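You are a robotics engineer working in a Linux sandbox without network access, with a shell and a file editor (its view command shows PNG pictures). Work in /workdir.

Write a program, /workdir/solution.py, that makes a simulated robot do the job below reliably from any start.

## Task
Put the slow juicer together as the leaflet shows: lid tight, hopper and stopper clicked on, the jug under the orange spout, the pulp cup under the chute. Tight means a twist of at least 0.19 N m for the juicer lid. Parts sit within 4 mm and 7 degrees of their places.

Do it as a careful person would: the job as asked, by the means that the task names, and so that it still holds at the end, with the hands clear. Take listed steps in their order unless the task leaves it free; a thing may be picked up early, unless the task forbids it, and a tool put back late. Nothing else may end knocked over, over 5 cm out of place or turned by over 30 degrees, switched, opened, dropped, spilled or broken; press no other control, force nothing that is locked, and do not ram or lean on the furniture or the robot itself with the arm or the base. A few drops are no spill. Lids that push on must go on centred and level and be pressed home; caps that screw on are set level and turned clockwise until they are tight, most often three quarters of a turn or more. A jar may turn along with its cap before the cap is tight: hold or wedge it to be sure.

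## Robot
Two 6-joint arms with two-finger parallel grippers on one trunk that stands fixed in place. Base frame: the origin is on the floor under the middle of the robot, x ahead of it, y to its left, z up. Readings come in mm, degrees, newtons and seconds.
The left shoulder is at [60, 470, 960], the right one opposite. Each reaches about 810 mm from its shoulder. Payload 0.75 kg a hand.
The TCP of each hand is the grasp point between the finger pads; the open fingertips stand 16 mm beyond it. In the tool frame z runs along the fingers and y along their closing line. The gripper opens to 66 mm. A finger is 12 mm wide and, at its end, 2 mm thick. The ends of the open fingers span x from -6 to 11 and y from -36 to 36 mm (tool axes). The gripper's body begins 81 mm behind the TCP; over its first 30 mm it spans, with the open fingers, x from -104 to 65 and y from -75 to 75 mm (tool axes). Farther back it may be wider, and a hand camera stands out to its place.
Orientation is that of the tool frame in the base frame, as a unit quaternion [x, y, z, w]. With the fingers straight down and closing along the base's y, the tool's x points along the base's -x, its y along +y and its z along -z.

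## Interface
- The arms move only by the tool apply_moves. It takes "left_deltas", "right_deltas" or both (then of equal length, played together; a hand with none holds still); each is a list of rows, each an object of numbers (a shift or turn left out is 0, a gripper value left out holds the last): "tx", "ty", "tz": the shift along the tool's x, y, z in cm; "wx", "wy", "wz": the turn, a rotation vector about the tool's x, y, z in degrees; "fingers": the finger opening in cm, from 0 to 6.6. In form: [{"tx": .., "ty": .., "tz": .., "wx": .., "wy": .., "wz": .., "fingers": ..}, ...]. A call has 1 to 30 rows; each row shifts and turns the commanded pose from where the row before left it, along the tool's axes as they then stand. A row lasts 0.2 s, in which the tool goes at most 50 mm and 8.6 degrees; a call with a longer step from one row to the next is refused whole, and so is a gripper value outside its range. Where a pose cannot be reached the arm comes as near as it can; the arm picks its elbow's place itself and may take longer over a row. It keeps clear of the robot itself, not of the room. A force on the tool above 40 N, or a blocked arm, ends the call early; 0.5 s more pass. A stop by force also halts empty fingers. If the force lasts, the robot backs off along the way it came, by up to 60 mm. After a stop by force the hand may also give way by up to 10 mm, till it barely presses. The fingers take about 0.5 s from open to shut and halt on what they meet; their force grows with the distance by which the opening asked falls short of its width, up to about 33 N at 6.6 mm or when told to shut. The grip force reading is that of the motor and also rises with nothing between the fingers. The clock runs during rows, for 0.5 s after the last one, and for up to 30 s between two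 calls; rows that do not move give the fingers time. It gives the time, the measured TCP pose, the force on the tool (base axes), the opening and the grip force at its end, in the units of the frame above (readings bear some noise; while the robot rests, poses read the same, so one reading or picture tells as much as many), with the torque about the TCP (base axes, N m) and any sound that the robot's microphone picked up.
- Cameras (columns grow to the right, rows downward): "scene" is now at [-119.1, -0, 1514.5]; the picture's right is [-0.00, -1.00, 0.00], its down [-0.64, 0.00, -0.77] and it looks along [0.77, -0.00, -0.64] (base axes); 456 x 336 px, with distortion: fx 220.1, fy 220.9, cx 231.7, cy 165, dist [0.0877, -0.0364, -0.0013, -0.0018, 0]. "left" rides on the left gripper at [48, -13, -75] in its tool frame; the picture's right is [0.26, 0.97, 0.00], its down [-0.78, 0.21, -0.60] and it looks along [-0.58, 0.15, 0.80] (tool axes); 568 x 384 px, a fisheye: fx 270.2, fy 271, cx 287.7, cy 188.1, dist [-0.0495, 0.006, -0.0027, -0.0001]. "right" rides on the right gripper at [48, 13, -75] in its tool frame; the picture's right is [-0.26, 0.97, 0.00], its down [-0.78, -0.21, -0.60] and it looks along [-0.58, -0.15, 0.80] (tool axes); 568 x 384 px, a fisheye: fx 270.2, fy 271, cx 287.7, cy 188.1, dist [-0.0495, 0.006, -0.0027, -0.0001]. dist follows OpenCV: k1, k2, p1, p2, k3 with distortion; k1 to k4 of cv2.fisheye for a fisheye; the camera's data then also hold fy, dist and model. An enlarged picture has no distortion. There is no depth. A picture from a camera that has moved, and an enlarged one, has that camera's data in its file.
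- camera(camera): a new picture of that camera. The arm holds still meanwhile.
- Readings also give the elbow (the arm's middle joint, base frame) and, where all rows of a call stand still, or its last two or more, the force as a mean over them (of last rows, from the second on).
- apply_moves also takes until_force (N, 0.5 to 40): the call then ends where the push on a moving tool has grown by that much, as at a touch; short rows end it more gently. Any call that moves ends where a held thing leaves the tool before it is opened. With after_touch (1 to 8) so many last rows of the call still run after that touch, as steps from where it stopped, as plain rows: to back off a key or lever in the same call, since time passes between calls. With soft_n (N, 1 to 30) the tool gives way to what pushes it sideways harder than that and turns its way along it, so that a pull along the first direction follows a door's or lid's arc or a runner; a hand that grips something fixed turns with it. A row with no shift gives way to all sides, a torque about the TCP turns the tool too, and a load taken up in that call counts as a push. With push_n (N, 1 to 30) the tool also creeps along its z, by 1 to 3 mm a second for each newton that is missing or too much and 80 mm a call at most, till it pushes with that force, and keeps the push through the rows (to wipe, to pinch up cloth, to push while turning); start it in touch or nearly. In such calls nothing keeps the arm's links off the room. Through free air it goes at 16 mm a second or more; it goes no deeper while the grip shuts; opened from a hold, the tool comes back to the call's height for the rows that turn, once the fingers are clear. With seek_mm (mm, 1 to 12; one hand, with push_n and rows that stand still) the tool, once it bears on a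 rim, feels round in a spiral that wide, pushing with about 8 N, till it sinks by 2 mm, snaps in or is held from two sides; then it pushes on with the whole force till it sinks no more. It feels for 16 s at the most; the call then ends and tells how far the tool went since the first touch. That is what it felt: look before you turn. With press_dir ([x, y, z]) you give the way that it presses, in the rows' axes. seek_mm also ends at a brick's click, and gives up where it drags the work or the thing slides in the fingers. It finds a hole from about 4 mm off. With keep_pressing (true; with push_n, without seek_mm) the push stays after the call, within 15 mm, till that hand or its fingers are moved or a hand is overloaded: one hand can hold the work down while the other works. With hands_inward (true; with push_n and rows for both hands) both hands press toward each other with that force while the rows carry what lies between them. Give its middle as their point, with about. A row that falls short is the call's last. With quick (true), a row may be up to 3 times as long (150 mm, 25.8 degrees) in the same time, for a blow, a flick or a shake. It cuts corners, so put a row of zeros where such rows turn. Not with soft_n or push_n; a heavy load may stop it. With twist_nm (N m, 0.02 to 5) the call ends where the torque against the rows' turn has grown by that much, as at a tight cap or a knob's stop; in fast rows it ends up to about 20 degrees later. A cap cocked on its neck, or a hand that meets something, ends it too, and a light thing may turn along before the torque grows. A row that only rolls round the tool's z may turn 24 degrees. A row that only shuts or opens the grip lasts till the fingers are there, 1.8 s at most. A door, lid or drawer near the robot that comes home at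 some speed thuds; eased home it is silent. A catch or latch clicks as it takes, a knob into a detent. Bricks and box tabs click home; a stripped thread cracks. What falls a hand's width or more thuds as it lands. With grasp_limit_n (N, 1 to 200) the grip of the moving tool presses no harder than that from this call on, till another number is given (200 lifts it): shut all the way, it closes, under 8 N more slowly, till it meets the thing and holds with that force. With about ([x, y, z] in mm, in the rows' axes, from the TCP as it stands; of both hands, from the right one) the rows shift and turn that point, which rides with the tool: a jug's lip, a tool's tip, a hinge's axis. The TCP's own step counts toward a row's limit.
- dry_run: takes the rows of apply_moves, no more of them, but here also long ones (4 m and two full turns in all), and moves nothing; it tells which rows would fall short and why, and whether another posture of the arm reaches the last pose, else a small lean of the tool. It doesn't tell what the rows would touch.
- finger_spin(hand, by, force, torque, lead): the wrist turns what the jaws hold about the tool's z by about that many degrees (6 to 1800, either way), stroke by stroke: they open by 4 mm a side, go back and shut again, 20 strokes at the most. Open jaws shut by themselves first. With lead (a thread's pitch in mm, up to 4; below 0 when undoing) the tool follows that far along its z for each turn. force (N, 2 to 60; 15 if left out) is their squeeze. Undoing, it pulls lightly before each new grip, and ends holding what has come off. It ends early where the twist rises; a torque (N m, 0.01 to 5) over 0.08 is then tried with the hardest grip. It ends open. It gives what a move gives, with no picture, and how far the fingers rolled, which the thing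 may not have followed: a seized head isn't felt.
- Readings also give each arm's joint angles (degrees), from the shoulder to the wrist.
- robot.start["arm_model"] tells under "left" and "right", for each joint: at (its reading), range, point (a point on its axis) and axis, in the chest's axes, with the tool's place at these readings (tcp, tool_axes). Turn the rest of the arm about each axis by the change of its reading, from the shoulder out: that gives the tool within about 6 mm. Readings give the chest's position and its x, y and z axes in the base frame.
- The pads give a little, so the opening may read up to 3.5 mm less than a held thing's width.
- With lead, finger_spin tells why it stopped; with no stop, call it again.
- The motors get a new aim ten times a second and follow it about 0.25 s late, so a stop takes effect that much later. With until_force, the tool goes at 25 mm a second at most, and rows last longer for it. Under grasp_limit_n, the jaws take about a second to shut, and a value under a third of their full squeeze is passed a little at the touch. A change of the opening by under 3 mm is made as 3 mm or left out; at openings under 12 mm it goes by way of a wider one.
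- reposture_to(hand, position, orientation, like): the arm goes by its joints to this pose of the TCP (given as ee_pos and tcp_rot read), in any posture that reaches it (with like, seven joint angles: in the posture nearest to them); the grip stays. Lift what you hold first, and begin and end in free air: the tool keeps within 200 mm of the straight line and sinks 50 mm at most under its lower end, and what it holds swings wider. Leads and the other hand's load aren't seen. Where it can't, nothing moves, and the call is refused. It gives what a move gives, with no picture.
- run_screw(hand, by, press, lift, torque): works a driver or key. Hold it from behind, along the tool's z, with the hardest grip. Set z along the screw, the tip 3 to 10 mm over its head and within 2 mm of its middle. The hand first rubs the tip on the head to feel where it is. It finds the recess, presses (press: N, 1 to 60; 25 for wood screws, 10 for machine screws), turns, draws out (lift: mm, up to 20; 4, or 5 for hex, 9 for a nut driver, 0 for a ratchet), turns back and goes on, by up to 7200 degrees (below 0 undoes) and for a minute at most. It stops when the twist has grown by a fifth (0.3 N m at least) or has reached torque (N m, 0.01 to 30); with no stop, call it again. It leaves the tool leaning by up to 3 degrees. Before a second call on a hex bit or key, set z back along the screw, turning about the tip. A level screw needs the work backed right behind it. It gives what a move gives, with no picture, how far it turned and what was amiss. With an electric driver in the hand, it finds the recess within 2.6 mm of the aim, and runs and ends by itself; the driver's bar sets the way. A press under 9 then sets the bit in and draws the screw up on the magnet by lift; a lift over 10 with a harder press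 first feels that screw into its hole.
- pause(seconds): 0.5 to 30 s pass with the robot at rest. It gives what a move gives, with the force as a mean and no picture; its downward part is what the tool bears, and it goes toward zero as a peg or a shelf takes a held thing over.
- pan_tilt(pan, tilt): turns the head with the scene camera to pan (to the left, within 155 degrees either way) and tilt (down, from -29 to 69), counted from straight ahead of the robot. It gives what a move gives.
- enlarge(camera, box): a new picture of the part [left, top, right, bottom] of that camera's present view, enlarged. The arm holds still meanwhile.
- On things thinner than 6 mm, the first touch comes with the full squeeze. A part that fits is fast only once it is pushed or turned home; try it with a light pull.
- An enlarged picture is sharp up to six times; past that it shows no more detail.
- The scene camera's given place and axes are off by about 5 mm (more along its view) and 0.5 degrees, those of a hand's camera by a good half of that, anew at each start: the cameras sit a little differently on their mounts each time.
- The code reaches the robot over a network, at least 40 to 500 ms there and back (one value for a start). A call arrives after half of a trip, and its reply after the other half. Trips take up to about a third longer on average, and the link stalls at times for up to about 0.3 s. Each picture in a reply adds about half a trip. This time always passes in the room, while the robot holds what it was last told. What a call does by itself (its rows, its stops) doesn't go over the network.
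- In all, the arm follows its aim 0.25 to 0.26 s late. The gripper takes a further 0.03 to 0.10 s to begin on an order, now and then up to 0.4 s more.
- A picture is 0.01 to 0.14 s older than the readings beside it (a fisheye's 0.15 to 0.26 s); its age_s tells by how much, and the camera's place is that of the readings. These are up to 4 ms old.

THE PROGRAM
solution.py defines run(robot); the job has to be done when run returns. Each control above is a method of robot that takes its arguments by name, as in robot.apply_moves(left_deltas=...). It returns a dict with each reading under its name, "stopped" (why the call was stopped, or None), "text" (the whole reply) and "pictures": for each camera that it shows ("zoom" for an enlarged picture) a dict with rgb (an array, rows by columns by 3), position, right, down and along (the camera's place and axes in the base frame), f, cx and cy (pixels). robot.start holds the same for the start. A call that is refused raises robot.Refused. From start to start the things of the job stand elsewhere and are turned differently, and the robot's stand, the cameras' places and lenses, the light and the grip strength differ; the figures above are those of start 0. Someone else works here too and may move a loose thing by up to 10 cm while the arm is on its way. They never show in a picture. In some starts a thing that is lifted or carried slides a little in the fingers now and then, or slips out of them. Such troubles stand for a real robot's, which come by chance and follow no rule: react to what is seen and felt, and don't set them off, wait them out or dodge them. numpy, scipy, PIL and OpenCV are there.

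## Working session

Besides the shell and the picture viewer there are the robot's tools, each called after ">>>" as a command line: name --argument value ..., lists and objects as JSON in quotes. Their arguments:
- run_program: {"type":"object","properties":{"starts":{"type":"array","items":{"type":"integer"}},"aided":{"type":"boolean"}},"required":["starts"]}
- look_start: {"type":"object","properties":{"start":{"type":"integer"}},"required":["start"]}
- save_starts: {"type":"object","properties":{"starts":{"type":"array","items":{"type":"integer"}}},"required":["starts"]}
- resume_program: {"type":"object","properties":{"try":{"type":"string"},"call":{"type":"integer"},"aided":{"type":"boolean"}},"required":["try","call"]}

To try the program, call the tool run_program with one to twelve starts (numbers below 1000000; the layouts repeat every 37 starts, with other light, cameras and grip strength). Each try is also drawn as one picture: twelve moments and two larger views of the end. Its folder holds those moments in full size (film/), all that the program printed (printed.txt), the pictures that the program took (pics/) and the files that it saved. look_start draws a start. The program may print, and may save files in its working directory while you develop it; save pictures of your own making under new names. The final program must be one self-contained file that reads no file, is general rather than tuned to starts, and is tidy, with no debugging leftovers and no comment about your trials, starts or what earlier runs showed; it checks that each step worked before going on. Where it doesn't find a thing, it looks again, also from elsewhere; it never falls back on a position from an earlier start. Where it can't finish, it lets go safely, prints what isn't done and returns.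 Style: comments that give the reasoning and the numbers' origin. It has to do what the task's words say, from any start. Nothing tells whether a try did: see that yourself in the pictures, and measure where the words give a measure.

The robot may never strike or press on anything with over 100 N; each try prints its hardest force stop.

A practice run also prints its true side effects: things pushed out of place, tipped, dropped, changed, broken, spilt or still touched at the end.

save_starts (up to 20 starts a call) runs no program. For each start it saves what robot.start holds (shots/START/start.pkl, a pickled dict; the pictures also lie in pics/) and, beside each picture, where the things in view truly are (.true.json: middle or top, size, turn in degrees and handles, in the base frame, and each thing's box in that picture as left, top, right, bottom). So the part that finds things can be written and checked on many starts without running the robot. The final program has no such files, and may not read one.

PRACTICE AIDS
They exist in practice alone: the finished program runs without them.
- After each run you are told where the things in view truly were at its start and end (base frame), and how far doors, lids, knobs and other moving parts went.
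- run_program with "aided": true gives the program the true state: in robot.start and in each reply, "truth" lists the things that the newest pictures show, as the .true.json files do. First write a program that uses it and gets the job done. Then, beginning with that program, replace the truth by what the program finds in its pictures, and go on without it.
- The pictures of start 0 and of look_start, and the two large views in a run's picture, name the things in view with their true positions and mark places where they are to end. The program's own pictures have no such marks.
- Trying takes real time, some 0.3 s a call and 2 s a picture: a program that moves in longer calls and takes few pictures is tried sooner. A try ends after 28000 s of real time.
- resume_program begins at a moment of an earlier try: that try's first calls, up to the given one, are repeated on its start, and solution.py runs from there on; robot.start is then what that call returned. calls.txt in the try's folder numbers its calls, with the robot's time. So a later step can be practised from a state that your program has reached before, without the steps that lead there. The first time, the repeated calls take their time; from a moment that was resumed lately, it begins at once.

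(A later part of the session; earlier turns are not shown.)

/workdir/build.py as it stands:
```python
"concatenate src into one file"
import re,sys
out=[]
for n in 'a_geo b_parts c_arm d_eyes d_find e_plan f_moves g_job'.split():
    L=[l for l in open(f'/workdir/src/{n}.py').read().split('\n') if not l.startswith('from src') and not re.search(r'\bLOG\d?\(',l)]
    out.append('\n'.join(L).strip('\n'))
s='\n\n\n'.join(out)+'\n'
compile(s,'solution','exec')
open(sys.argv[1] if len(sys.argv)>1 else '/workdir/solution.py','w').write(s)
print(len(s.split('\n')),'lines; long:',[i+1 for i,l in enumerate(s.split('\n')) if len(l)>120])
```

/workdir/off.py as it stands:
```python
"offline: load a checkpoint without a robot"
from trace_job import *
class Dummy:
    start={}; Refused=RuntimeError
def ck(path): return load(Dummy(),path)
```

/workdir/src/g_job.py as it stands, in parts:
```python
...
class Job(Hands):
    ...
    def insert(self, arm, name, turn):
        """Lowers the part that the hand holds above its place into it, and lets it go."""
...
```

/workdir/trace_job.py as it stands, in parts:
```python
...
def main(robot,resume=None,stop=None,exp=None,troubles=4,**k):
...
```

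```bash
cd /workdir && cat lg.sh && ls runs/047_start63/*.pkl | tail -3 && cat > solution.py <<'EOF'
import os, sys
os.environ['OMP_NUM_THREADS']=os.environ['OPENBLAS_NUM_THREADS']='1'
sys.path.insert(0,'/workdir')
from trace_job import *
def run(robot):
    main(robot,troubles=9,resume='/workdir/runs/047_start63/ck_0802_pusher.pkl')
EOF
head -5 runs/047_start63/calls.txt; ls runs | tail -12
```

```text
f () 
{ 
    awk -v a=$2 -v b=$3 '{n=substr($0,2,4)+0} n>=a&&n<=b' runs/$1/log.txt | grep -v -E "^\[....\] +(enter|let_go|verify|plan .* None)" | sed 's/| true c-motor/|/; s/est-true//' | cut -c1-135
}
runs/047_start63/look0860.pkl
runs/047_start63/look0865.pkl
runs/047_start63/look0875.pkl
1 4.3 s apply_moves
2 5.3 s reposture_to
3 10.5 s apply_moves
4 11.5 s reposture_to
5 12.8 s pan_tilt
051_start30
051_start67
051_start93
051_start99
052_start36
052_start38
052_start40
052_start42
052_start46
052_start74
052_start78
052_start81
```

>>> resume_program --try "047_start63" --call 802 --aided true

```text
start 63: the program ran to its end; ended at 1577 s after 99 calls; force stops 0; side effects: none; picture: runs/053_start63/film.png
truly, at the start (base frame, mm): juice jug middle [424.0, -342.0, 803.0], turned 2.0 degrees; froth sieve middle [408.0, -214.0, 772.0], turned 31.0 degrees; pulp cup middle [352.0, 312.0, 807.0], turned 42.0 degrees; juicer bowl middle [604.0, -31.0, 796.0], turned -90.0 degrees; wiper cage middle [604.0, 165.0, 788.0], turned -90.0 degrees; juicer strainer middle [532.0, 393.0, 786.0], turned -83.0 degrees; juicer auger middle [697.0, 367.0, 790.0], turned 41.0 degrees; juicer pusher middle [378.0, 192.0, 807.0], turned -90.0 degrees; spout stopper middle [491.0, 257.0, 771.0], turned -28.0 degrees; juicer lid middle [604.0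, -245.0, 794.0], turned -90.0 degrees; juicer hopper middle [576.0, -387.0, 782.0], turned -94.0 degrees; juicer motor middle [421.0, -30.0, 838.0], turned -90.0 degrees; long bamboo board middle [506.0, -30.0, 751.0], turned -90.0 degrees
truly, at the end (base frame, mm): juice jug middle [405.0, -143.0, 803.0], turned -90.0 degrees; froth sieve middle [421.0, -144.0, 844.0], turned 61.0 degrees; pulp cup middle [421.0, 79.0, 807.0], turned 27.0 degrees; juicer bowl middle [422.0, -36.0, 921.0], turned -89.0 degrees; wiper cage middle [422.0, -29.0, 921.0], turned -92.0 degrees; juicer strainer middle [423.0, -30.0, 924.0], turned -173.0 degrees; juicer pusher middle [422.0, -29.0, 1021.0], turned -7.0 degrees; spout stopper middle [423.0, -135.0, 906.0], turned -44.0 degrees; juicer lid middle [422.0, -30.0, 983.0], turned 42.0 degrees; juicer hopper middle [422.0, -30.0, 1031.0], turned -47.0 degrees
The juicer is put together.
```

```bash
cd /workdir && . ./lg.sh; f 053_start63 840 990; sed -i 's#047_start63/ck_0802#047_start64/ck_0856#' solution.py
```

```text
[ 856]    lowered to -0.2 of 0.0 F [ 1.  -0.1  4.2]
[ 860]    look pusher off [ 1.3 -0.7 -0.3] lean 0.7 yaw 45 sup 0.75/0.89 | [0. 0.] foot 971.0 tilt 1
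[ 865]     look pusher off [ 1.5 -0.8 -1. ] lean 0.7 yaw 45 sup 0.75/0.92 | [0. 0.] foot 971.0 tilt 0
[ 865] square_bowl 
[ 870]    look pusher off [ 0.8 -0.2 -0.8] lean 0.2 yaw 45 sup 0.71/0.79 | [0. 0.] foot 971.0 tilt 0
[ 870]     spout off [-3.6 -0.2 -0.3]
[ 876]     look pusher off [ 0.8 -0.2 -0.8] lean 0.2 yaw 45 sup 0.76/0.82 | [0. 0.] foot 971.0 tilt 0
[ 879]     look pusher off [ 0.8 -0.2 -0.8] lean 0.2 yaw 45 sup 0.76/0.83 | [0. 0.] foot 971.0 tilt 0
[ 882]    held gap 23.1 grip 10.0 F [-2.  -0.9 -0.3] q [ 34.1  33.8  76.3  22.5  61.4 112.1]
[ 882]  release_bowl right 
[ 887]     look pusher off [ 0.9 -0.2 -0.8] lean 0.3 yaw 45 sup 0.77/0.86 | [1. 1.] foot 971.0 tilt 0
[ 893]    look pusher off [ 0.9 -0.2 -0.8] lean 0.3 yaw 45 sup 0.78/0.81 | [1. 1.] foot 971.0 tilt 0
[ 893]     spout off [ 1.  -0.4 -0.2]
[ 893] survey 
[ 901]    board:  [ 2.9 -1.5 -0.2] lean 0.2/0 yaw -0.0/0 foot 744.8/745.0 sup 0.79
[ 901]    motor:  [ 3.5 -1.4  0.6] lean 0.2/0 yaw -0.0/0 foot 757.6/757.0 sup 0.90
[ 901]    cup:  [ 3.4 -1.1  0.5] lean 0.2/0 yaw -16.3/117 foot 757.5/757.0 sup 0.86
[ 901]    jug:  [ 4.  -2.2  0. ] lean 0.4/0 yaw 0.1/0 foot 757.1/757.0 sup 0.61
[ 901]    sieve:  [ 3.4 -1.5 -0.2] lean 0.5/0 yaw 30.1/151 foot 828.9/829.0 sup 0.93
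[ 901]    bowl:  [ 2.8 -1.4  0.7] lean 0.1/0 yaw 0.6/1 foot 882.7/882.0 sup 0.95
[ 901]    stopper:  [ 2.8 -1.8  0.5] lean 0.6/0 yaw -14.8/46 foot 892.5/892.0 sup 0.94
[ 901]    cage:  [ 3.3 -1.4  0.4] lean 0.2/0 yaw -1.8/-2 foot 890.4/890.0 sup 0.40
[ 901]    strainer:  [ 2.9 -1.4  0.5] lean 0.1/0 yaw -89.5/-83 foot 890.5/890.0 sup 0.82
[ 901]    auger:  [ 3.3 -2.   1.4] lean 0.3/0 yaw -25.5/116 foot 892.9/892.0 sup 0.51
[ 901]    lid:  [ 2.5 -2.   0.6] lean 0.2/0 yaw 30.9/132 foot 946.6/946.0 sup 0.91
[ 901]    hopper:  [ 3.  -2.   0.3] lean 0.1/0 yaw 46.4/43 foot 1006.3/1006.0 sup 0.89
[ 901]    pusher:  [ 3.5 -2.5  0. ] lean 0.2/0 yaw 91.4/83 foot 970.5/971.0 sup 0.79
[ 901] recover 
[ 901] PRINT The juicer is put together.
[ 901] END t 1571.2 cpu 22 10:44:58
```

>>> resume_program --try "047_start64" --call 856 --aided true

```text
start 64: the program ran to its end; ended at 1488 s after 96 calls; force stops 0; side effects: none; picture: runs/054_start64/film.png
truly, at the start (base frame, mm): juice jug middle [299.0, -384.0, 803.0], turned -165.0 degrees; froth sieve middle [338.0, -210.0, 772.0], turned -166.0 degrees; pulp cup middle [333.0, 190.0, 807.0], turned 24.0 degrees; juicer bowl middle [554.0, -31.0, 796.0], turned -90.0 degrees; wiper cage middle [554.0, 165.0, 788.0], turned -90.0 degrees; juicer strainer middle [645.0, 324.0, 787.0], turned -170.0 degrees; juicer auger middle [409.0, 403.0, 788.0], turned 157.0 degrees; juicer pusher middle [433.0, 296.0, 807.0], turned -152.0 degrees; spout stopper middle [495.0, 391.0, 759.0], turned -143.0 degrees; juicer lid middle [554.0, -245.0, 794.0], turned -90.0 degrees; juicer hopper middle [523.0, -443.0, 779.0], turned -53.0 degrees; juicer motor middle [371.0, -30.0, 838.0], turned -90.0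 degrees; long bamboo board middle [456.0, -30.0, 751.0], turned -90.0 degrees
truly, at the end (base frame, mm): juice jug middle [353.0, -141.0, 803.0], turned -91.0 degrees; froth sieve middle [369.0, -142.0, 844.0], turned -167.0 degrees; pulp cup middle [370.0, 80.0, 807.0], turned 21.0 degrees; juicer bowl middle [371.0, -35.0, 921.0], turned -90.0 degrees; wiper cage middle [370.0, -29.0, 921.0], turned -90.0 degrees; juicer strainer middle [371.0, -30.0, 924.0], turned 128.0 degrees; juicer pusher middle [371.0, -30.0, 1021.0], turned 75.0 degrees; spout stopper middle [370.0, -134.0, 906.0], turned -174.0 degrees; juicer lid middle [371.0, -29.0, 983.0], turned 27.0 degrees; juicer hopper middle [371.0, -29.0, 1031.0], turned 22.0 degrees
The juicer is put together.
```

```bash
cd /workdir && . ./lg.sh; f 054_start64 905 945 | head -20; python3 build.py && cp solution.py tmp/v055.py && rm -rf tmp/src_055 && cp -r src tmp/src_055; grep -n "LOG" solution.py
```

```text
[ 908]    lowered to -0.3 of 0.0 F [ 2.4 -5.8 14.4]
[ 912]    look pusher off [-1.4 -1.  -0.1] lean 0.3 yaw 150 sup 0.69/0.87 | [-1. -1.] foot 971.0 tilt 1
[ 917]     look pusher off [-0.7 -0.8 -0.7] lean 0.3 yaw 150 sup 0.77/0.88 | [ 0. -1.] foot 971.0 tilt 0
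[ 917] square_bowl 
[ 922]    look pusher off [-0.6 -0.3 -0.6] lean 0.2 yaw 151 sup 0.76/0.76 | [ 0. -1.] foot 971.0 tilt 0
[ 922]     spout off [-2.5 -0.2  0. ]
[ 928]     look pusher off [-0.6 -0.4 -0.6] lean 0.2 yaw 151 sup 0.77/0.85 | [ 0. -1.] foot 971.0 tilt 0
[ 931]     look pusher off [-0.6 -0.4 -0.6] lean 0.2 yaw 150 sup 0.78/0.86 | [ 0. -1.] foot 971.0 tilt 0
[ 933]    held gap 22.9 grip 8.7 F [3.9 2.9 2.3] q [ 39.5  25.5  89.6  21.6  52.5 119.6]
[ 933]  release_bowl right 
[ 938]     look pusher off [-0.6 -0.4 -0.6] lean 0.2 yaw 150 sup 0.76/0.88 | [ 0. -1.] foot 971.0 tilt 0
[ 944]    look pusher off [-0.6 -0.4 -0.6] lean 0.2 yaw 150 sup 0.72/0.79 | [ 0. -1.] foot 971.0 tilt 0
[ 944]     spout off [-0.1 -0.3 -0. ]
[ 944] survey 
2256 lines; long: []
```

>>> run_program --starts '[85,51,52,53,55,104,130,136]'

```text
start 85: the program ran to its end; ended at 1184 s after 839 calls; force stops 0; side effects: none; picture: runs/055_start85/film.png
truly, at the start (base frame, mm): juice jug middle [382.0, -401.0, 799.0], turned -104.0 degrees; froth sieve middle [427.0, -165.0, 772.0], turned 16.0 degrees; pulp cup middle [412.0, 400.0, 807.0], turned 171.0 degrees; juicer bowl middle [604.0, 19.0, 796.0], turned -90.0 degrees; wiper cage middle [604.0, 215.0, 788.0], turned -90.0 degrees; juicer strainer middle [694.0, 395.0, 786.0], turned 70.0 degrees; juicer auger middle [476.0, 242.0, 794.0], turned -90.0 degrees; juicer pusher middle [518.0, 443.0, 795.0], turned -179.0 degrees; spout stopper middle [380.0, 295.0, 771.0], turned 28.0 degrees; juicer lid middle [604.0, -195.0, 794.0], turned -90.0 degrees; juicer hopper middle [625.0, -356.0, 782.0], turned -106.0 degrees; juicer motor middle [421.0, 20.0, 838.0], turned -90.0 degrees; long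 bamboo board middle [506.0, 20.0, 751.0], turned -90.0 degrees
truly, at the end (base frame, mm): juice jug middle [404.0, -93.0, 803.0], turned -90.0 degrees; froth sieve middle [421.0, -92.0, 844.0], turned 30.0 degrees; pulp cup middle [422.0, 130.0, 807.0], turned 140.0 degrees; juicer bowl middle [420.0, 14.0, 921.0], turned -89.0 degrees; wiper cage middle [420.0, 22.0, 921.0], turned -89.0 degrees; juicer strainer middle [421.0, 22.0, 924.0], turned 9.0 degrees; juicer pusher middle [421.0, 20.0, 1021.0], turned -133.0 degrees; spout stopper middle [421.0, -84.0, 906.0], turned -30.0 degrees; juicer lid middle [420.0, 21.0, 983.0], turned 40.0 degrees; juicer hopper middle [420.0, 21.0, 1031.0], turned 1.0 degrees
The juicer is put together.

start 51: the program ran to its end; ended at 1250 s after 858 calls; force stops 0; side effects: none; picture: runs/055_start51/film.png
truly, at the start (base frame, mm): juice jug middle [351.0, -249.0, 803.0], turned -75.0 degrees; froth sieve middle [396.0, -96.0, 772.0], turned -131.0 degrees; pulp cup middle [364.0, 412.0, 807.0], turned 66.0 degrees; juicer bowl middle [604.0, 69.0, 796.0], turned -90.0 degrees; wiper cage middle [604.0, 265.0, 788.0], turned -90.0 degrees; juicer strainer middle [635.0, 406.0, 791.0], turned 99.0 degrees; juicer auger middle [498.0, 356.0, 794.0], turned 177.0 degrees; juicer pusher middle [391.0, 310.0, 807.0], turned -133.0 degrees; spout stopper middle [471.0, 441.0, 771.0], turned -59.0 degrees; juicer lid middle [578.0, -155.0, 794.0], turned 67.0 degrees; juicer hopper middle [531.0, -360.0, 776.0], turned 14.0 degrees; juicer motor middle [421.0, 70.0, 838.0], turned -90.0 degrees; long bamboo board middle [506.0, 70.0, 751.0], turned -90.0 degrees
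truly, at the end (base frame, mm): juice jug middle [404.0, -43.0, 803.0], turned -92.0 degrees; froth sieve middle [419.0, -43.0, 844.0], turned -133.0 degrees; pulp cup middle [422.0, 180.0, 807.0], turned 35.0 degrees; juicer bowl middle [421.0, 64.0, 921.0], turned -90.0 degrees; wiper cage middle [422.0, 71.0, 921.0], turned -91.0 degrees; juicer strainer middle [421.0, 70.0, 924.0], turned 70.0 degrees; juicer pusher middle [422.0, 69.0, 1021.0], turned -73.0 degrees; spout stopper middle [421.0, -35.0, 906.0], turned 74.0 degrees; juicer lid middle [421.0, 70.0, 983.0], turned 167.0 degrees; juicer hopper middle [421.0, 70.0, 1031.0], turned 149.0 degrees
Trying again: the stopper is not where it was.
The juicer is put together.

start 52: the program ran to its end; ended at 1675 s after 1017 calls; force stops 1, the hardest at 40 N; side effects: none; picture: runs/055_start52/film.png
truly, at the start (base frame, mm): juice jug middle [302.0, -310.0, 803.0], turned 1.0 degrees; froth sieve middle [295.0, -101.0, 772.0], turned -103.0 degrees; pulp cup middle [359.0, 453.0, 807.0], turned 41.0 degrees; juicer bowl middle [554.0, 69.0, 796.0], turned -90.0 degrees; wiper cage middle [554.0, 265.0, 788.0], turned -90.0 degrees; juicer strainer middle [570.0, 437.0, 791.0], turned 99.0 degrees; juicer auger middle [452.0, 295.0, 794.0], turned -176.0 degrees; juicer pusher middle [328.0, 292.0, 807.0], turned -90.0 degrees; spout stopper middle [353.0, 367.0, 771.0], turned 34.0 degrees; juicer lid middle [554.0, -145.0, 794.0], turned -90.0 degrees; juicer hopper middle [509.0, -345.0, 778.0], turned 146.0 degrees; juicer motor middle [371.0, 70.0, 838.0], turned -90.0 degrees; long bamboo board middle [456.0, 70.0, 751.0], turned -90.0 degrees
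truly, at the end (base frame, mm): juice jug middle [354.0, -42.0, 803.0], turned -90.0 degrees; froth sieve middle [369.0, -43.0, 844.0], turned -102.0 degrees; pulp cup middle [370.0, 181.0, 807.0], turned -30.0 degrees; juicer bowl middle [371.0, 65.0, 921.0], turned -89.0 degrees; wiper cage middle [371.0, 73.0, 921.0], turned -90.0 degrees; juicer strainer middle [371.0, 72.0, 924.0], turned 54.0 degrees; juicer pusher middle [371.0, 72.0, 1021.0], turned -121.0 degrees; spout stopper middle [372.0, -34.0, 906.0], turned 41.0 degrees; juicer lid middle [371.0, 71.0, 983.0], turned 26.0 degrees; juicer hopper middle [371.0, 71.0, 1031.0], turned -82.0 degrees
Trying again: the stopper is not where it was.
Trying again: the fingers did not shut on the stopper as they should.
Trying again: the left arm was stopped: stopped in row 4 (left hand): the force on the tool passed its limit at 40 N (the readings are from after the stop); the commanded pose is now the measured one.
The juicer is put together.

start 53: the program ran to its end; ended at 1223 s after 851 calls; force stops 0; side effects: none; picture: runs/055_start53/film.png
truly, at the start (base frame, mm): juice jug middle [408.0, -395.0, 803.0], turned 89.0 degrees; froth sieve middle [381.0, -195.0, 772.0], turned -68.0 degrees; pulp cup middle [352.0, 312.0, 807.0], turned -122.0 degrees; juicer bowl middle [604.0, -31.0, 796.0], turned -90.0 degrees; wiper cage middle [604.0, 165.0, 788.0], turned -90.0 degrees; juicer strainer middle [693.0, 328.0, 788.0], turned -176.0 degrees; juicer auger middle [476.0, 192.0, 794.0], turned -90.0 degrees; juicer pusher middle [377.0, 203.0, 807.0], turned 98.0 degrees; spout stopper middle [515.0, 383.0, 759.0], turned 22.0 degrees; juicer lid middle [604.0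, -245.0, 794.0], turned -90.0 degrees; juicer hopper middle [646.0, -372.0, 782.0], turned 3.0 degrees; juicer motor middle [421.0, -30.0, 838.0], turned -90.0 degrees; long bamboo board middle [506.0, -30.0, 751.0], turned -90.0 degrees
truly, at the end (base frame, mm): juice jug middle [405.0, -143.0, 803.0], turned -92.0 degrees; froth sieve middle [421.0, -143.0, 844.0], turned -40.0 degrees; pulp cup middle [421.0, 79.0, 807.0], turned -143.0 degrees; juicer bowl middle [421.0, -36.0, 921.0], turned -90.0 degrees; wiper cage middle [420.0, -29.0, 921.0], turned -90.0 degrees; juicer strainer middle [421.0, -28.0, 924.0], turned 156.0 degrees; juicer pusher middle [421.0, -30.0, 1021.0], turned -170.0 degrees; spout stopper middle [421.0, -134.0, 906.0], turned -40.0 degrees; juicer lid middle [421.0, -29.0, 983.0], turned 41.0 degrees; juicer hopper middle [421.0, -29.0, 1031.0], turned 46.0 degrees
Trying again: the cup is not where it was.
The juicer is put together.

start 55: the program ran to its end; ended at 1612 s after 929 calls; force stops 0; side effects: none; picture: runs/055_start55/film.png
truly, at the start (base frame, mm): juice jug middle [308.0, -322.0, 803.0], turned -56.0 degrees; froth sieve middle [349.0, -188.0, 772.0], turned 89.0 degrees; pulp cup middle [328.0, 396.0, 807.0], turned 17.0 degrees; juicer bowl middle [554.0, 19.0, 796.0], turned -90.0 degrees; wiper cage middle [554.0, 215.0, 788.0], turned -90.0 degrees; juicer strainer middle [550.0, 455.0, 785.0], turned -69.0 degrees; juicer auger middle [426.0, 242.0, 794.0], turned -90.0 degrees; juicer pusher middle [294.0, 257.0, 807.0], turned 104.0 degrees; spout stopper middle [457.0, 321.0, 771.0], turned 17.0 degrees; juicer lid middle [554.0, -195.0, 794.0], turned -90.0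 degrees; juicer hopper middle [586.0, -351.0, 782.0], turned -149.0 degrees; juicer motor middle [371.0, 20.0, 838.0], turned -90.0 degrees; long bamboo board middle [456.0, 20.0, 751.0], turned -90.0 degrees
truly, at the end (base frame, mm): juice jug middle [354.0, -93.0, 803.0], turned -89.0 degrees; froth sieve middle [370.0, -94.0, 844.0], turned 105.0 degrees; pulp cup middle [370.0, 130.0, 807.0], turned -9.0 degrees; juicer bowl middle [371.0, 14.0, 921.0], turned -90.0 degrees; wiper cage middle [371.0, 21.0, 921.0], turned -90.0 degrees; juicer strainer middle [371.0, 20.0, 924.0], turned -144.0 degrees; juicer pusher middle [371.0, 20.0, 1021.0], turned 164.0 degrees; spout stopper middle [370.0, -85.0, 906.0], turned 15.0 degrees; juicer lid middle [371.0, 20.0, 983.0], turned 39.0 degrees; juicer hopper middle [371.0, 20.0, 1031.0], turned -120.0 degrees
Trying again: the cup does not sit right.
The juicer is put together.

start 104: the program ran to its end; ended at 1571 s after 980 calls; force stops 0; side effects: none; picture: runs/055_start104/film.png
truly, at the start (base frame, mm): juice jug middle [376.0, -368.0, 803.0], turned 14.0 degrees; froth sieve middle [403.0, -155.0, 772.0], turned 147.0 degrees; pulp cup middle [290.0, 449.0, 801.0], turned -8.0 degrees; juicer bowl middle [554.0, 19.0, 796.0], turned -90.0 degrees; wiper cage middle [554.0, 215.0, 788.0], turned -90.0 degrees; juicer strainer middle [573.0, 436.0, 788.0], turned 76.0 degrees; juicer auger middle [441.0, 274.0, 794.0], turned 95.0 degrees; juicer pusher middle [306.0, 324.0, 807.0], turned -119.0 degrees; spout stopper middle [425.0, 467.0, 759.0], turned -147.0 degrees; juicer lid middle [554.0, -195.0, 794.0], turned -90.0 degrees; juicer hopper middle [512.0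, -395.0, 778.0], turned -142.0 degrees; juicer motor middle [371.0, 20.0, 838.0], turned -90.0 degrees; long bamboo board middle [456.0, 20.0, 751.0], turned -90.0 degrees
truly, at the end (base frame, mm): juice jug middle [355.0, -93.0, 803.0], turned -89.0 degrees; froth sieve middle [372.0, -93.0, 844.0], turned 144.0 degrees; pulp cup middle [371.0, 131.0, 807.0], turned -69.0 degrees; juicer bowl middle [371.0, 14.0, 921.0], turned -90.0 degrees; wiper cage middle [371.0, 19.0, 921.0], turned -86.0 degrees; juicer strainer middle [370.0, 20.0, 924.0], turned 2.0 degrees; juicer pusher middle [370.0, 21.0, 1021.0], turned 136.0 degrees; spout stopper middle [371.0, -85.0, 906.0], turned -162.0 degrees; juicer lid middle [371.0, 20.0, 983.0], turned 55.0 degrees; juicer hopper middle [371.0, 20.0, 1031.0], turned -45.0 degrees
Trying again: the stopper is not where it was.
The juicer is put together.

start 130: the program ran to its end; ended at 1862 s after 929 calls; force stops 0; side effects: none; picture: runs/055_start130/film.png
truly, at the start (base frame, mm): juice jug middle [348.0, -361.0, 803.0], turned 0.0 degrees; froth sieve middle [418.0, -229.0, 772.0], turned -121.0 degrees; pulp cup middle [403.0, 404.0, 801.0], turned -106.0 degrees; juicer bowl middle [554.0, -31.0, 796.0], turned -90.0 degrees; wiper cage middle [554.0, 165.0, 788.0], turned -90.0 degrees; juicer strainer middle [535.0, 301.0, 791.0], turned 95.0 degrees; juicer auger middle [426.0, 192.0, 794.0], turned -90.0 degrees; juicer pusher middle [311.0, 212.0, 807.0], turned 124.0 degrees; spout stopper middle [642.0, 271.0, 756.0], turned -153.0 degrees; juicer lid middle [554.0, -245.0, 794.0], turned -90.0 degrees; juicer hopper middle [529.0, -459.0, 776.0], turned 82.0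 degrees; juicer motor middle [371.0, -30.0, 838.0], turned -90.0 degrees; long bamboo board middle [456.0, -30.0, 751.0], turned -90.0 degrees
truly, at the end (base frame, mm): juice jug middle [354.0, -142.0, 803.0], turned -91.0 degrees; froth sieve middle [370.0, -143.0, 844.0], turned -106.0 degrees; pulp cup middle [370.0, 80.0, 807.0], turned -154.0 degrees; juicer bowl middle [370.0, -36.0, 921.0], turned -90.0 degrees; wiper cage middle [370.0, -30.0, 921.0], turned -96.0 degrees; juicer strainer middle [372.0, -29.0, 924.0], turned 61.0 degrees; juicer pusher middle [369.0, -30.0, 1021.0], turned 19.0 degrees; spout stopper middle [370.0, -135.0, 906.0], turned -155.0 degrees; juicer lid middle [370.0, -30.0, 983.0], turned 38.0 degrees; juicer hopper middle [370.0, -30.0, 1031.0], turned 158.0 degrees
Trying again: the stopper is not where it was.
Trying again: the left hand cannot reach.
The juicer is put together.

start 136: the program ran to its end; ended at 1498 s after 896 calls; force stops 0; side effects: none; picture: runs/055_start136/film.png
truly, at the start (base frame, mm): juice jug middle [448.0, -373.0, 796.0], turned -87.0 degrees; froth sieve middle [378.0, -124.0, 772.0], turned 59.0 degrees; pulp cup middle [412.0, 452.0, 807.0], turned 176.0 degrees; juicer bowl middle [604.0, 69.0, 796.0], turned -90.0 degrees; wiper cage middle [604.0, 265.0, 788.0], turned -90.0 degrees; juicer strainer middle [586.0, 440.0, 791.0], turned -65.0 degrees; juicer auger middle [476.0, 292.0, 794.0], turned -90.0 degrees; juicer pusher middle [350.0, 332.0, 807.0], turned -104.0 degrees; spout stopper middle [331.0, 516.0, 759.0], turned 127.0 degrees; juicer lid middle [604.0, -145.0, 794.0], turned -90.0 degrees; juicer hopper middle [635.0, -277.0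, 782.0], turned -85.0 degrees; juicer motor middle [421.0, 70.0, 838.0], turned -90.0 degrees; long bamboo board middle [506.0, 70.0, 751.0], turned -90.0 degrees
truly, at the end (base frame, mm): juice jug middle [405.0, -42.0, 803.0], turned -92.0 degrees; froth sieve middle [422.0, -42.0, 844.0], turned 59.0 degrees; pulp cup middle [420.0, 180.0, 807.0], turned 130.0 degrees; juicer bowl middle [420.0, 64.0, 921.0], turned -91.0 degrees; wiper cage middle [420.0, 70.0, 921.0], turned -91.0 degrees; juicer strainer middle [419.0, 71.0, 924.0], turned -110.0 degrees; juicer pusher middle [421.0, 70.0, 1021.0], turned -90.0 degrees; spout stopper middle [419.0, -35.0, 906.0], turned 85.0 degrees; juicer lid middle [420.0, 70.0, 983.0], turned 55.0 degrees; juicer hopper middle [420.0, 70.0, 1031.0], turned 7.0 degrees
The juicer is put together.
```

View /workdir/runs/055_start52/film.png

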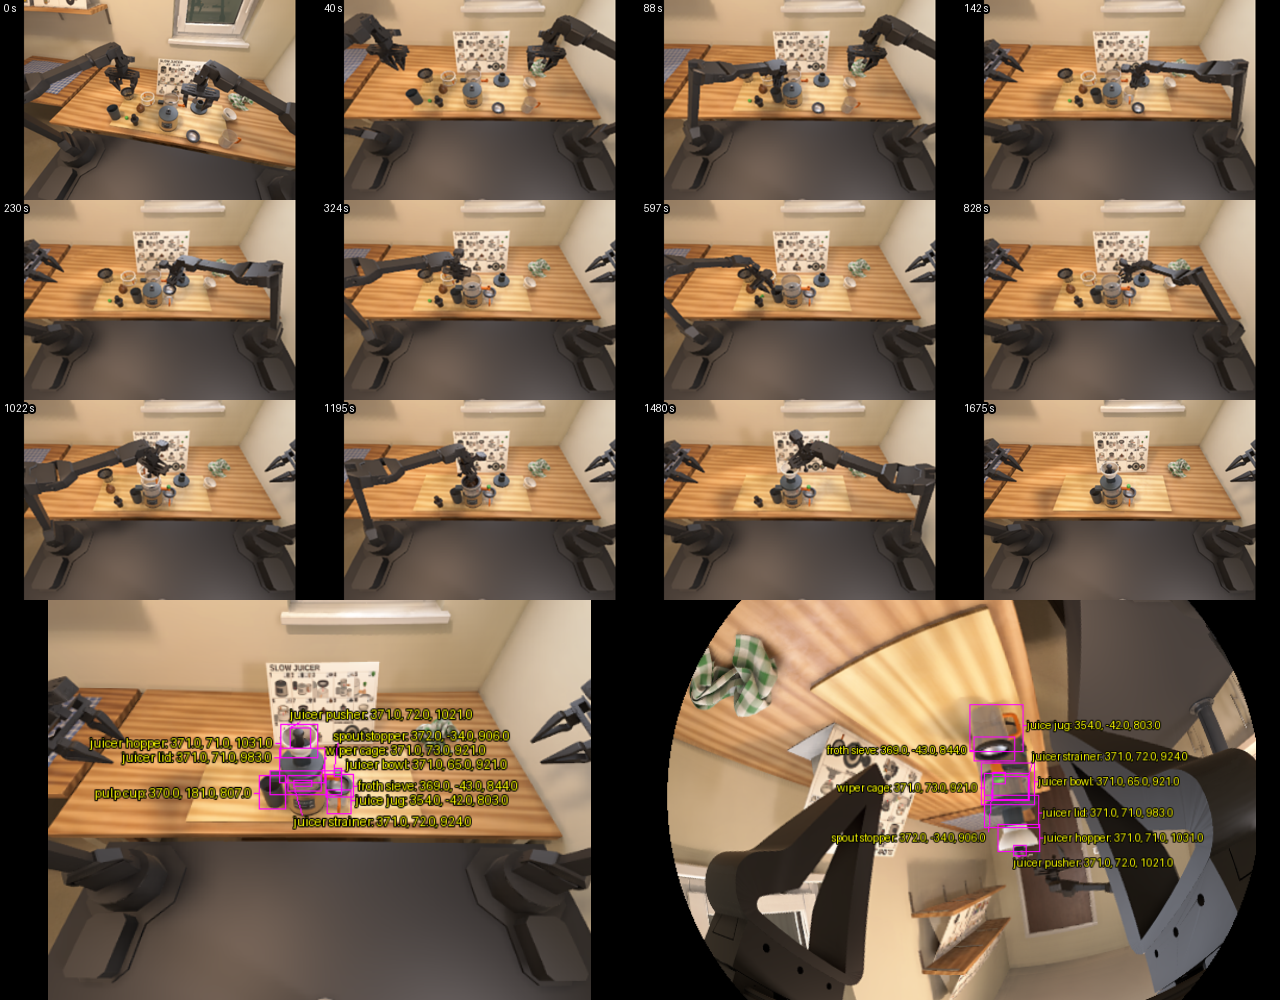

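```bash
cd /workdir; ls runs/055_start52 | head; cat runs/055_start52/printed.txt; grep -n -i -E "stop|force|refus" runs/055_start52/calls.txt | head; ls runs/055_start52/pics | wc -l; cat see.py sends.py
```

```text
calls.txt
film
film.png
pics
printed.txt
solution.py
Trying again: the stopper is not where it was.
Trying again: the fingers did not shut on the stopper as they should.
Trying again: the left arm was stopped: stopped in row 4 (left hand): the force on the tool passed its limit at 40 N (the readings are from after the stop); the commanded pose is now the measured one.
The juicer is put together.
860
"python3 see.py RUN call [pre]: overlay of a kept look -> tmp/m.jpg"
import sys,glob
from off import *
run=sys.argv[1]; ims=[]
for n in sys.argv[2].split(','):
    f=min(glob.glob(f'runs/{run}/look*.pkl'),key=lambda f:abs(int(f[-8:-4])-int(n)))
    J,views=fetch(f)
    if len(sys.argv)<4: seen=J.eyes.register(views); print(f,{b.name:(k,round(float(b.support),2)) for b,k in seen.items()})
    ims+=[overlay(J.eyes,v,min(1.0,900/v.size[0])) for v in views]
mont(ims,'tmp/m.jpg',min(len(ims),3))
"python3 sends.py RUN first last [name]: joints, lag and believed place after each send"
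import sys,glob
from off import *
run,a,b=sys.argv[1],int(sys.argv[2]),int(sys.argv[3])
d=np.loadtxt(f'runs/{run}/sends.txt'); d=d[(d[:,0]>=a)&(d[:,0]<=b)]
f=max(f for f in glob.glob(f'runs/{run}/look*.pkl') if int(f[-8:-4])<=max(a,int(sys.argv[5]) if len(sys.argv)>5 else 0))
J,views=fetch(f); J.eyes.register(views); print(f)
for r in d:
    arm=J.arms[0 if r[1] else 1]; arm.q=r[10:16]
    p=(inv(J.seat(sys.argv[4]))@J.things[sys.argv[4]].pose)[:3,3] if len(sys.argv)>4 and sys.argv[4]!='-' else arm.pose[:3,3]
    print(int(r[0]),arm.side[0],int(r[3]),r[10:16].round(1),(r[10:16]-r[4:10]).round(1),p.round(1),r[16:19].round())
```

```bash
cd /workdir && ls runs/055_start52/pics | grep png | awk -F_ '{printf "%s ", $0}' | sed 's/.png//g' | cut -c1-3500; echo; awk '{print $1,$2,$4}' runs/055_start52/calls.txt | sed -n 215,420p | awk '{printf "%s:%s:%s ", $1,int($2),substr($3,1,3)}'; cat mont.py
```

```text
000_left 000_right 000_scene 008_scene 009_zoom 010_zoom 011_zoom 012_zoom 013_zoom 014_zoom 015_zoom 016_zoom 021_left 022_right 027_left 028_zoom 030_left 031_zoom 038_left 039_zoom 042_left 043_zoom 044_zoom 046_left 047_zoom 048_zoom 056_left 057_zoom 058_zoom 065_left 066_zoom 067_zoom 072_left 073_zoom 074_zoom 078_left 079_zoom 080_zoom 089_right 090_zoom 093_right 094_zoom 099_right 1000_zoom 1001_zoom 1003_left 1004_zoom 1005_zoom 100_zoom 1011_left 1012_zoom 1013_zoom 1018_left 1019_zoom 1020_zoom 1033_left 1034_zoom 1035_zoom 1038_left 1039_zoom 1040_zoom 1043_right 1044_zoom 1045_zoom 104_right 1051_right 1052_zoom 1054_right 1055_zoom 105_zoom 1062_right 1063_zoom 1067_right 1068_zoom 1069_zoom 106_zoom 1070_zoom 1071_zoom 1072_zoom 1073_zoom 1074_zoom 1075_zoom 1076_zoom 1077_zoom 108_right 109_zoom 110_zoom 116_right 117_zoom 118_zoom 125_right 126_zoom 127_zoom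 131_right 132_zoom 133_zoom 136_right 137_zoom 138_zoom 144_right 145_zoom 148_right 149_zoom 153_right 154_zoom 157_right 158_zoom 159_zoom 161_right 162_zoom 163_zoom 170_right 171_zoom 172_zoom 175_right 176_zoom 177_zoom 190_right 191_zoom 192_zoom 196_right 197_zoom 198_zoom 204_left 205_zoom 207_left 208_zoom 215_left 216_zoom 218_left 219_zoom 220_zoom 222_left 223_zoom 224_zoom 230_left 231_zoom 232_zoom 236_left 237_zoom 238_zoom 260_left 261_zoom 262_zoom 265_left 266_zoom 267_zoom 273_left 274_zoom 275_zoom 281_zoom 282_zoom 283_zoom 284_zoom 285_zoom 286_zoom 287_zoom 288_zoom 292_left 293_right 297_left 298_zoom 300_left 301_zoom 306_left 307_zoom 310_left 311_zoom 319_left 320_zoom 326_left 327_zoom 329_left 330_zoom 348_left 349_zoom 351_left 352_zoom 365_left 366_zoom 368_left 369_zoom 376_left 377_zoom 380_left 381_zoom 382_zoom 385_left 386_zoom 387_zoom 393_left 394_zoom 395_zoom 400_left 401_zoom 402_zoom 408_left 409_zoom 410_zoom 413_left 414_zoom 415_zoom 422_left 423_zoom 425_left 426_zoom 431_left 432_zoom 434_left 435_zoom 443_left 444_zoom 451_left 452_zoom 454_left 455_zoom 460_left 461_zoom 464_left 465_zoom 472_left 473_zoom 480_right 481_zoom 483_right 484_zoom 490_right 491_zoom 495_left 496_zoom 498_left 499_zoom 502_right 503_zoom 504_zoom 506_right 507_zoom 508_zoom 516_right 517_zoom 518_zoom 522_right 523_zoom 524_zoom 536_right 537_zoom 538_zoom 541_right 542_zoom 543_zoom 546_right 547_zoom 548_zoom 550_right 551_zoom 552_zoom 559_right 560_zoom 561_zoom 565_right 566_zoom 567_zoom 575_right 576_zoom 577_zoom 581_right 582_zoom 590_left 591_zoom 593_left 594_zoom 599_left 600_zoom 602_left 603_zoom 604_zoom 606_left 607_zoom 608_zoom 614_left 615_zoom 616_zoom 622_left 623_zoom 624_zoom 640_left 641_zoom 642_zoom 645_left 646_zoom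 647_zoom 652_left 653_zoom 655_left 656_zoom 660_left 661_zoom 663_left 664_zoom 665_zoom 668_left 669_zoom 670_zoom 675_left 676_zoom 677_zoom 680_left 681_zoom 682_zoom 698_left 699_zoom 700_zoom 703_left 704_zoom 705_zoom 710_left 711_zoom 713_left 714_zoom 720_left 721_zoom 723_left 724_zoom 725_zoom 727_left 728_zoom 729_zoom 735_left 736_zoom 737_zoom 742_left 743_zoom 744_zoom 763_left 765_zoom 766_zoom 769_left 770_zoom 771_zoom 776_right 777_zoom 779_right 780_zoom 784_right 785_zoom 787_right 788_zoom 789_zoom 791_right 792_zoom 793_zoom 799_right 800_zoom 801_zoom 808_right 809_zoom 810_zoom 817_right 818_zoom 819_zoom 822_right 823_zoom 824_zoom 829_left 830_zoom 831_zoom 833_left 834_zoom 835_zoom 842_left 843_zoom 844_zoom 852_left 853_zoom 854_zoom 861_left 862_zoom 863_zoom 870_left 

215:313:app 216:314:app 217:315:app 218:316:app 219:317:app 220:319:app 221:320:app 222:321:app 223:323:app 224:324:app 225:325:app 226:326:app 227:326:cam 228:326:enl 229:326:enl 230:329:app 231:331:app 232:331:cam 233:331:enl 234:331:enl 235:339:app 236:341:app 237:361:app 238:365:app 239:365:cam 240:366:enl 241:366:enl 242:370:app 243:372:app 244:374:app 245:377:app 246:378:app 247:378:enl 248:379:enl 249:379:enl 250:379:enl 251:379:enl 252:379:enl 253:379:enl 254:379:enl 255:385:app 256:390:app 257:391:cam 258:391:cam 259:422:app 260:429:app 261:429:cam 262:429:enl 263:432:app 264:432:cam 265:432:enl 266:434:app 267:436:app 268:438:app 269:440:app 270:440:cam 271:441:enl 272:445:app 273:445:cam 274:445:enl 275:448:app 276:449:app 277:450:app 278:451:app 279:452:app 280:454:app 281:456:app 282:456:cam 283:456:enl 284:461:app 285:462:app 286:494:app 287:499:app 288:499:cam 289:499:enl 290:502:app 291:502:cam 292:502:enl 293:505:app 294:507:app 295:508:app 296:510:app 297:511:app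 298:513:app 299:515:app 300:520:app 301:522:app 302:523:app 303:525:app 304:527:app 305:532:app 306:563:app 307:568:app 308:569:cam 309:569:enl 310:572:app 311:572:cam 312:572:enl 313:574:app 314:576:app 315:577:app 316:578:app 317:580:app 318:582:app 319:587:app 320:588:rep 321:590:app 322:592:app 323:596:app 324:596:cam 325:597:enl 326:599:app 327:599:cam 328:600:enl 329:602:app 330:604:app 331:605:app 332:610:app 333:613:app 334:616:app 335:616:cam 336:616:enl 337:621:app 338:626:app 339:626:cam 340:626:enl 341:626:enl 342:629:app 343:629:cam 344:629:enl 345:629:enl 346:632:app 347:634:app 348:635:app 349:637:app 350:638:app 351:638:cam 352:639:enl 353:639:enl 354:641:app 355:643:app 356:644:app 357:646:app 358:646:cam 359:646:enl 360:646:enl 361:649:app 362:651:app 363:652:app 364:654:app 365:656:app 366:656:cam 367:656:enl 368:656:enl 369:659:app 370:662:app 371:662:cam 372:662:enl 373:662:enl 374:668:app 375:670:app 376:701:app 377:706:app 378:706:cam 379:706:enl 380:709:app 381:709:cam 382:709:enl 383:712:app 384:713:app 385:715:app 386:717:app 387:717:cam 388:717:enl 389:725:app 390:725:cam 391:725:enl 392:728:app 393:729:app 394:730:app 395:731:app 396:732:app 397:734:app 398:736:app 399:736:cam 400:736:enl 401:743:app 402:744:app 403:747:app 404:772:app 405:778:app 406:779:cam 407:779:enl 408:781:app 409:781:cam 410:782:enl 411:784:app 412:786:app 413:788:app 414:788:cam 415:788:enl 416:795:app 417:800:app 418:800:cam 419:800:enl 420:803:app import sys, cv2, numpy as np
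def mont(files, out, cols=2, scale=1.0, rot=False):
    ims=[cv2.imread(f) if isinstance(f,str) else f for f in files]
    ims=[cv2.resize(i,None,fx=scale,fy=scale,interpolation=cv2.INTER_CUBIC if scale>1 else cv2.INTER_AREA) for i in ims]
    if rot: ims=[i[::-1,::-1].copy() for i in ims]
    for i,f in zip(ims,files):
        if isinstance(f,str): cv2.putText(i,f.split('/')[-1][:-4],(3,12),0,0.45,(0,255,255),1)
    h=max(i.shape[0] for i in ims); w=max(i.shape[1] for i in ims)
    rows=(len(ims)+cols-1)//cols
    M=np.zeros((rows*h,cols*w,3),np.uint8)
    for k,i in enumerate(ims):
        M[k//cols*h:k//cols*h+i.shape[0],k%cols*w:k%cols*w+i.shape[1]]=i
    cv2.imwrite(out,M)
if __name__=='__main__':
    mont(sys.argv[4:],sys.argv[1],int(sys.argv[2]),float(sys.argv[3]))
```

```bash
cd /workdir && P=runs/055_start52/pics; ./py mont.py tmp/m.jpg 4 0.62 $P/297_left.png $P/300_left.png $P/306_left.png $P/310_left.png $P/319_left.png $P/320_zoom.png $P/326_left.png $P/327_zoom.png $P/329_left.png $P/330_zoom.png $P/348_left.png $P/349_zoom.png $P/351_left.png $P/352_zoom.png $P/365_left.png $P/366_zoom.png
```

```text
(no output)
```

View /workdir/tmp/m.jpg

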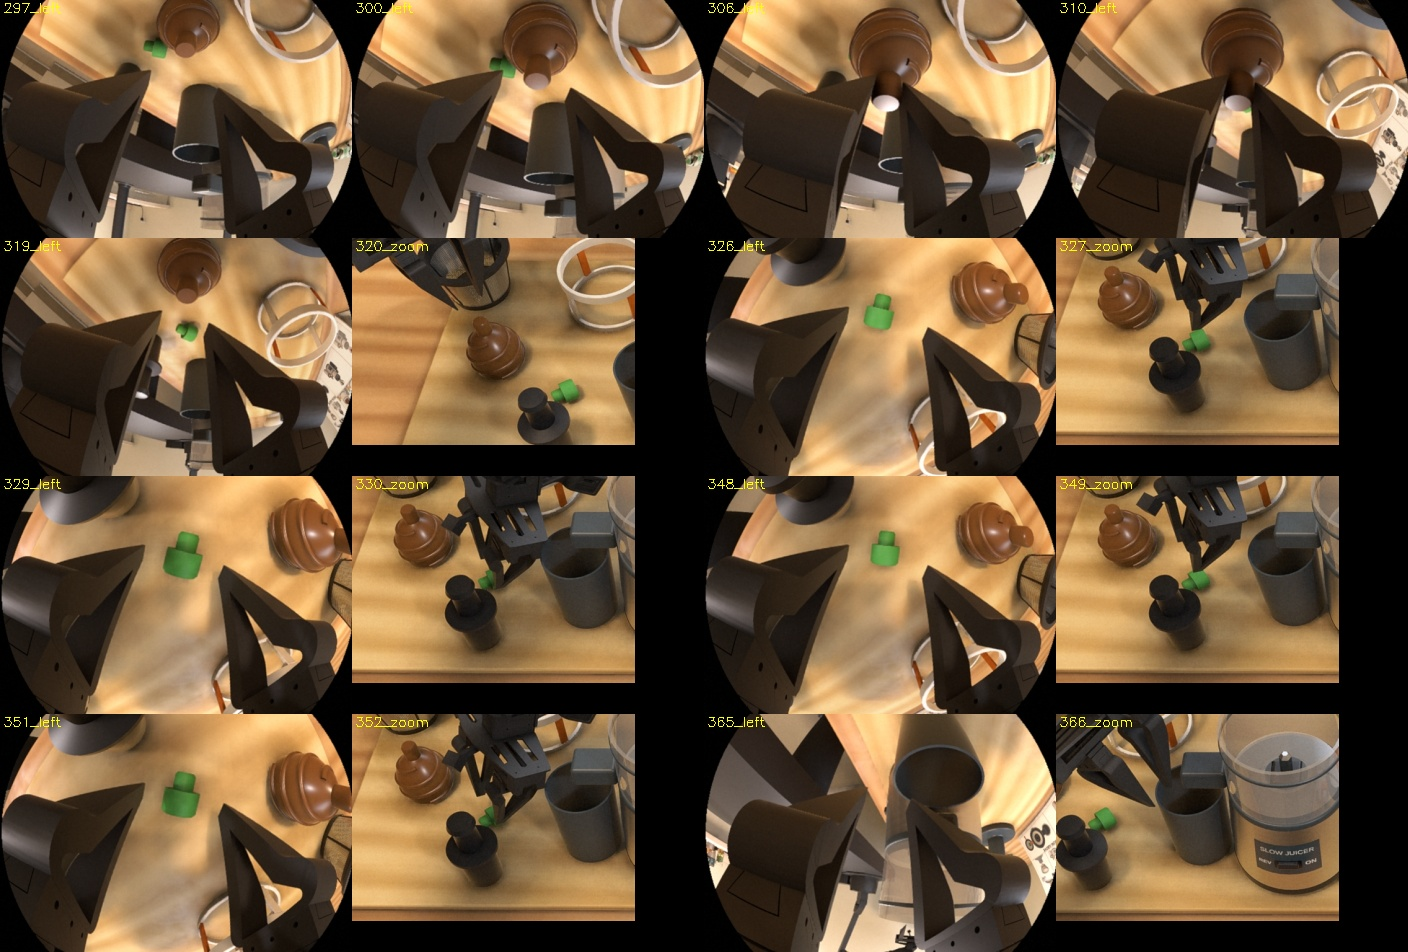

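```bash
cd /workdir && P=runs/055_start52/pics; ./py mont.py tmp/m.jpg 4 0.62 $P/021_left.png $P/027_left.png $P/028_zoom.png $P/079_zoom.png $P/080_zoom.png $P/204_left.png $P/265_left.png $P/266_zoom.png $P/273_left.png $P/274_zoom.png $P/275_zoom.png $P/292_left.png $P/368_left.png $P/369_zoom.png $P/422_left.png $P/423_zoom.png
```

```text
(no output)
```

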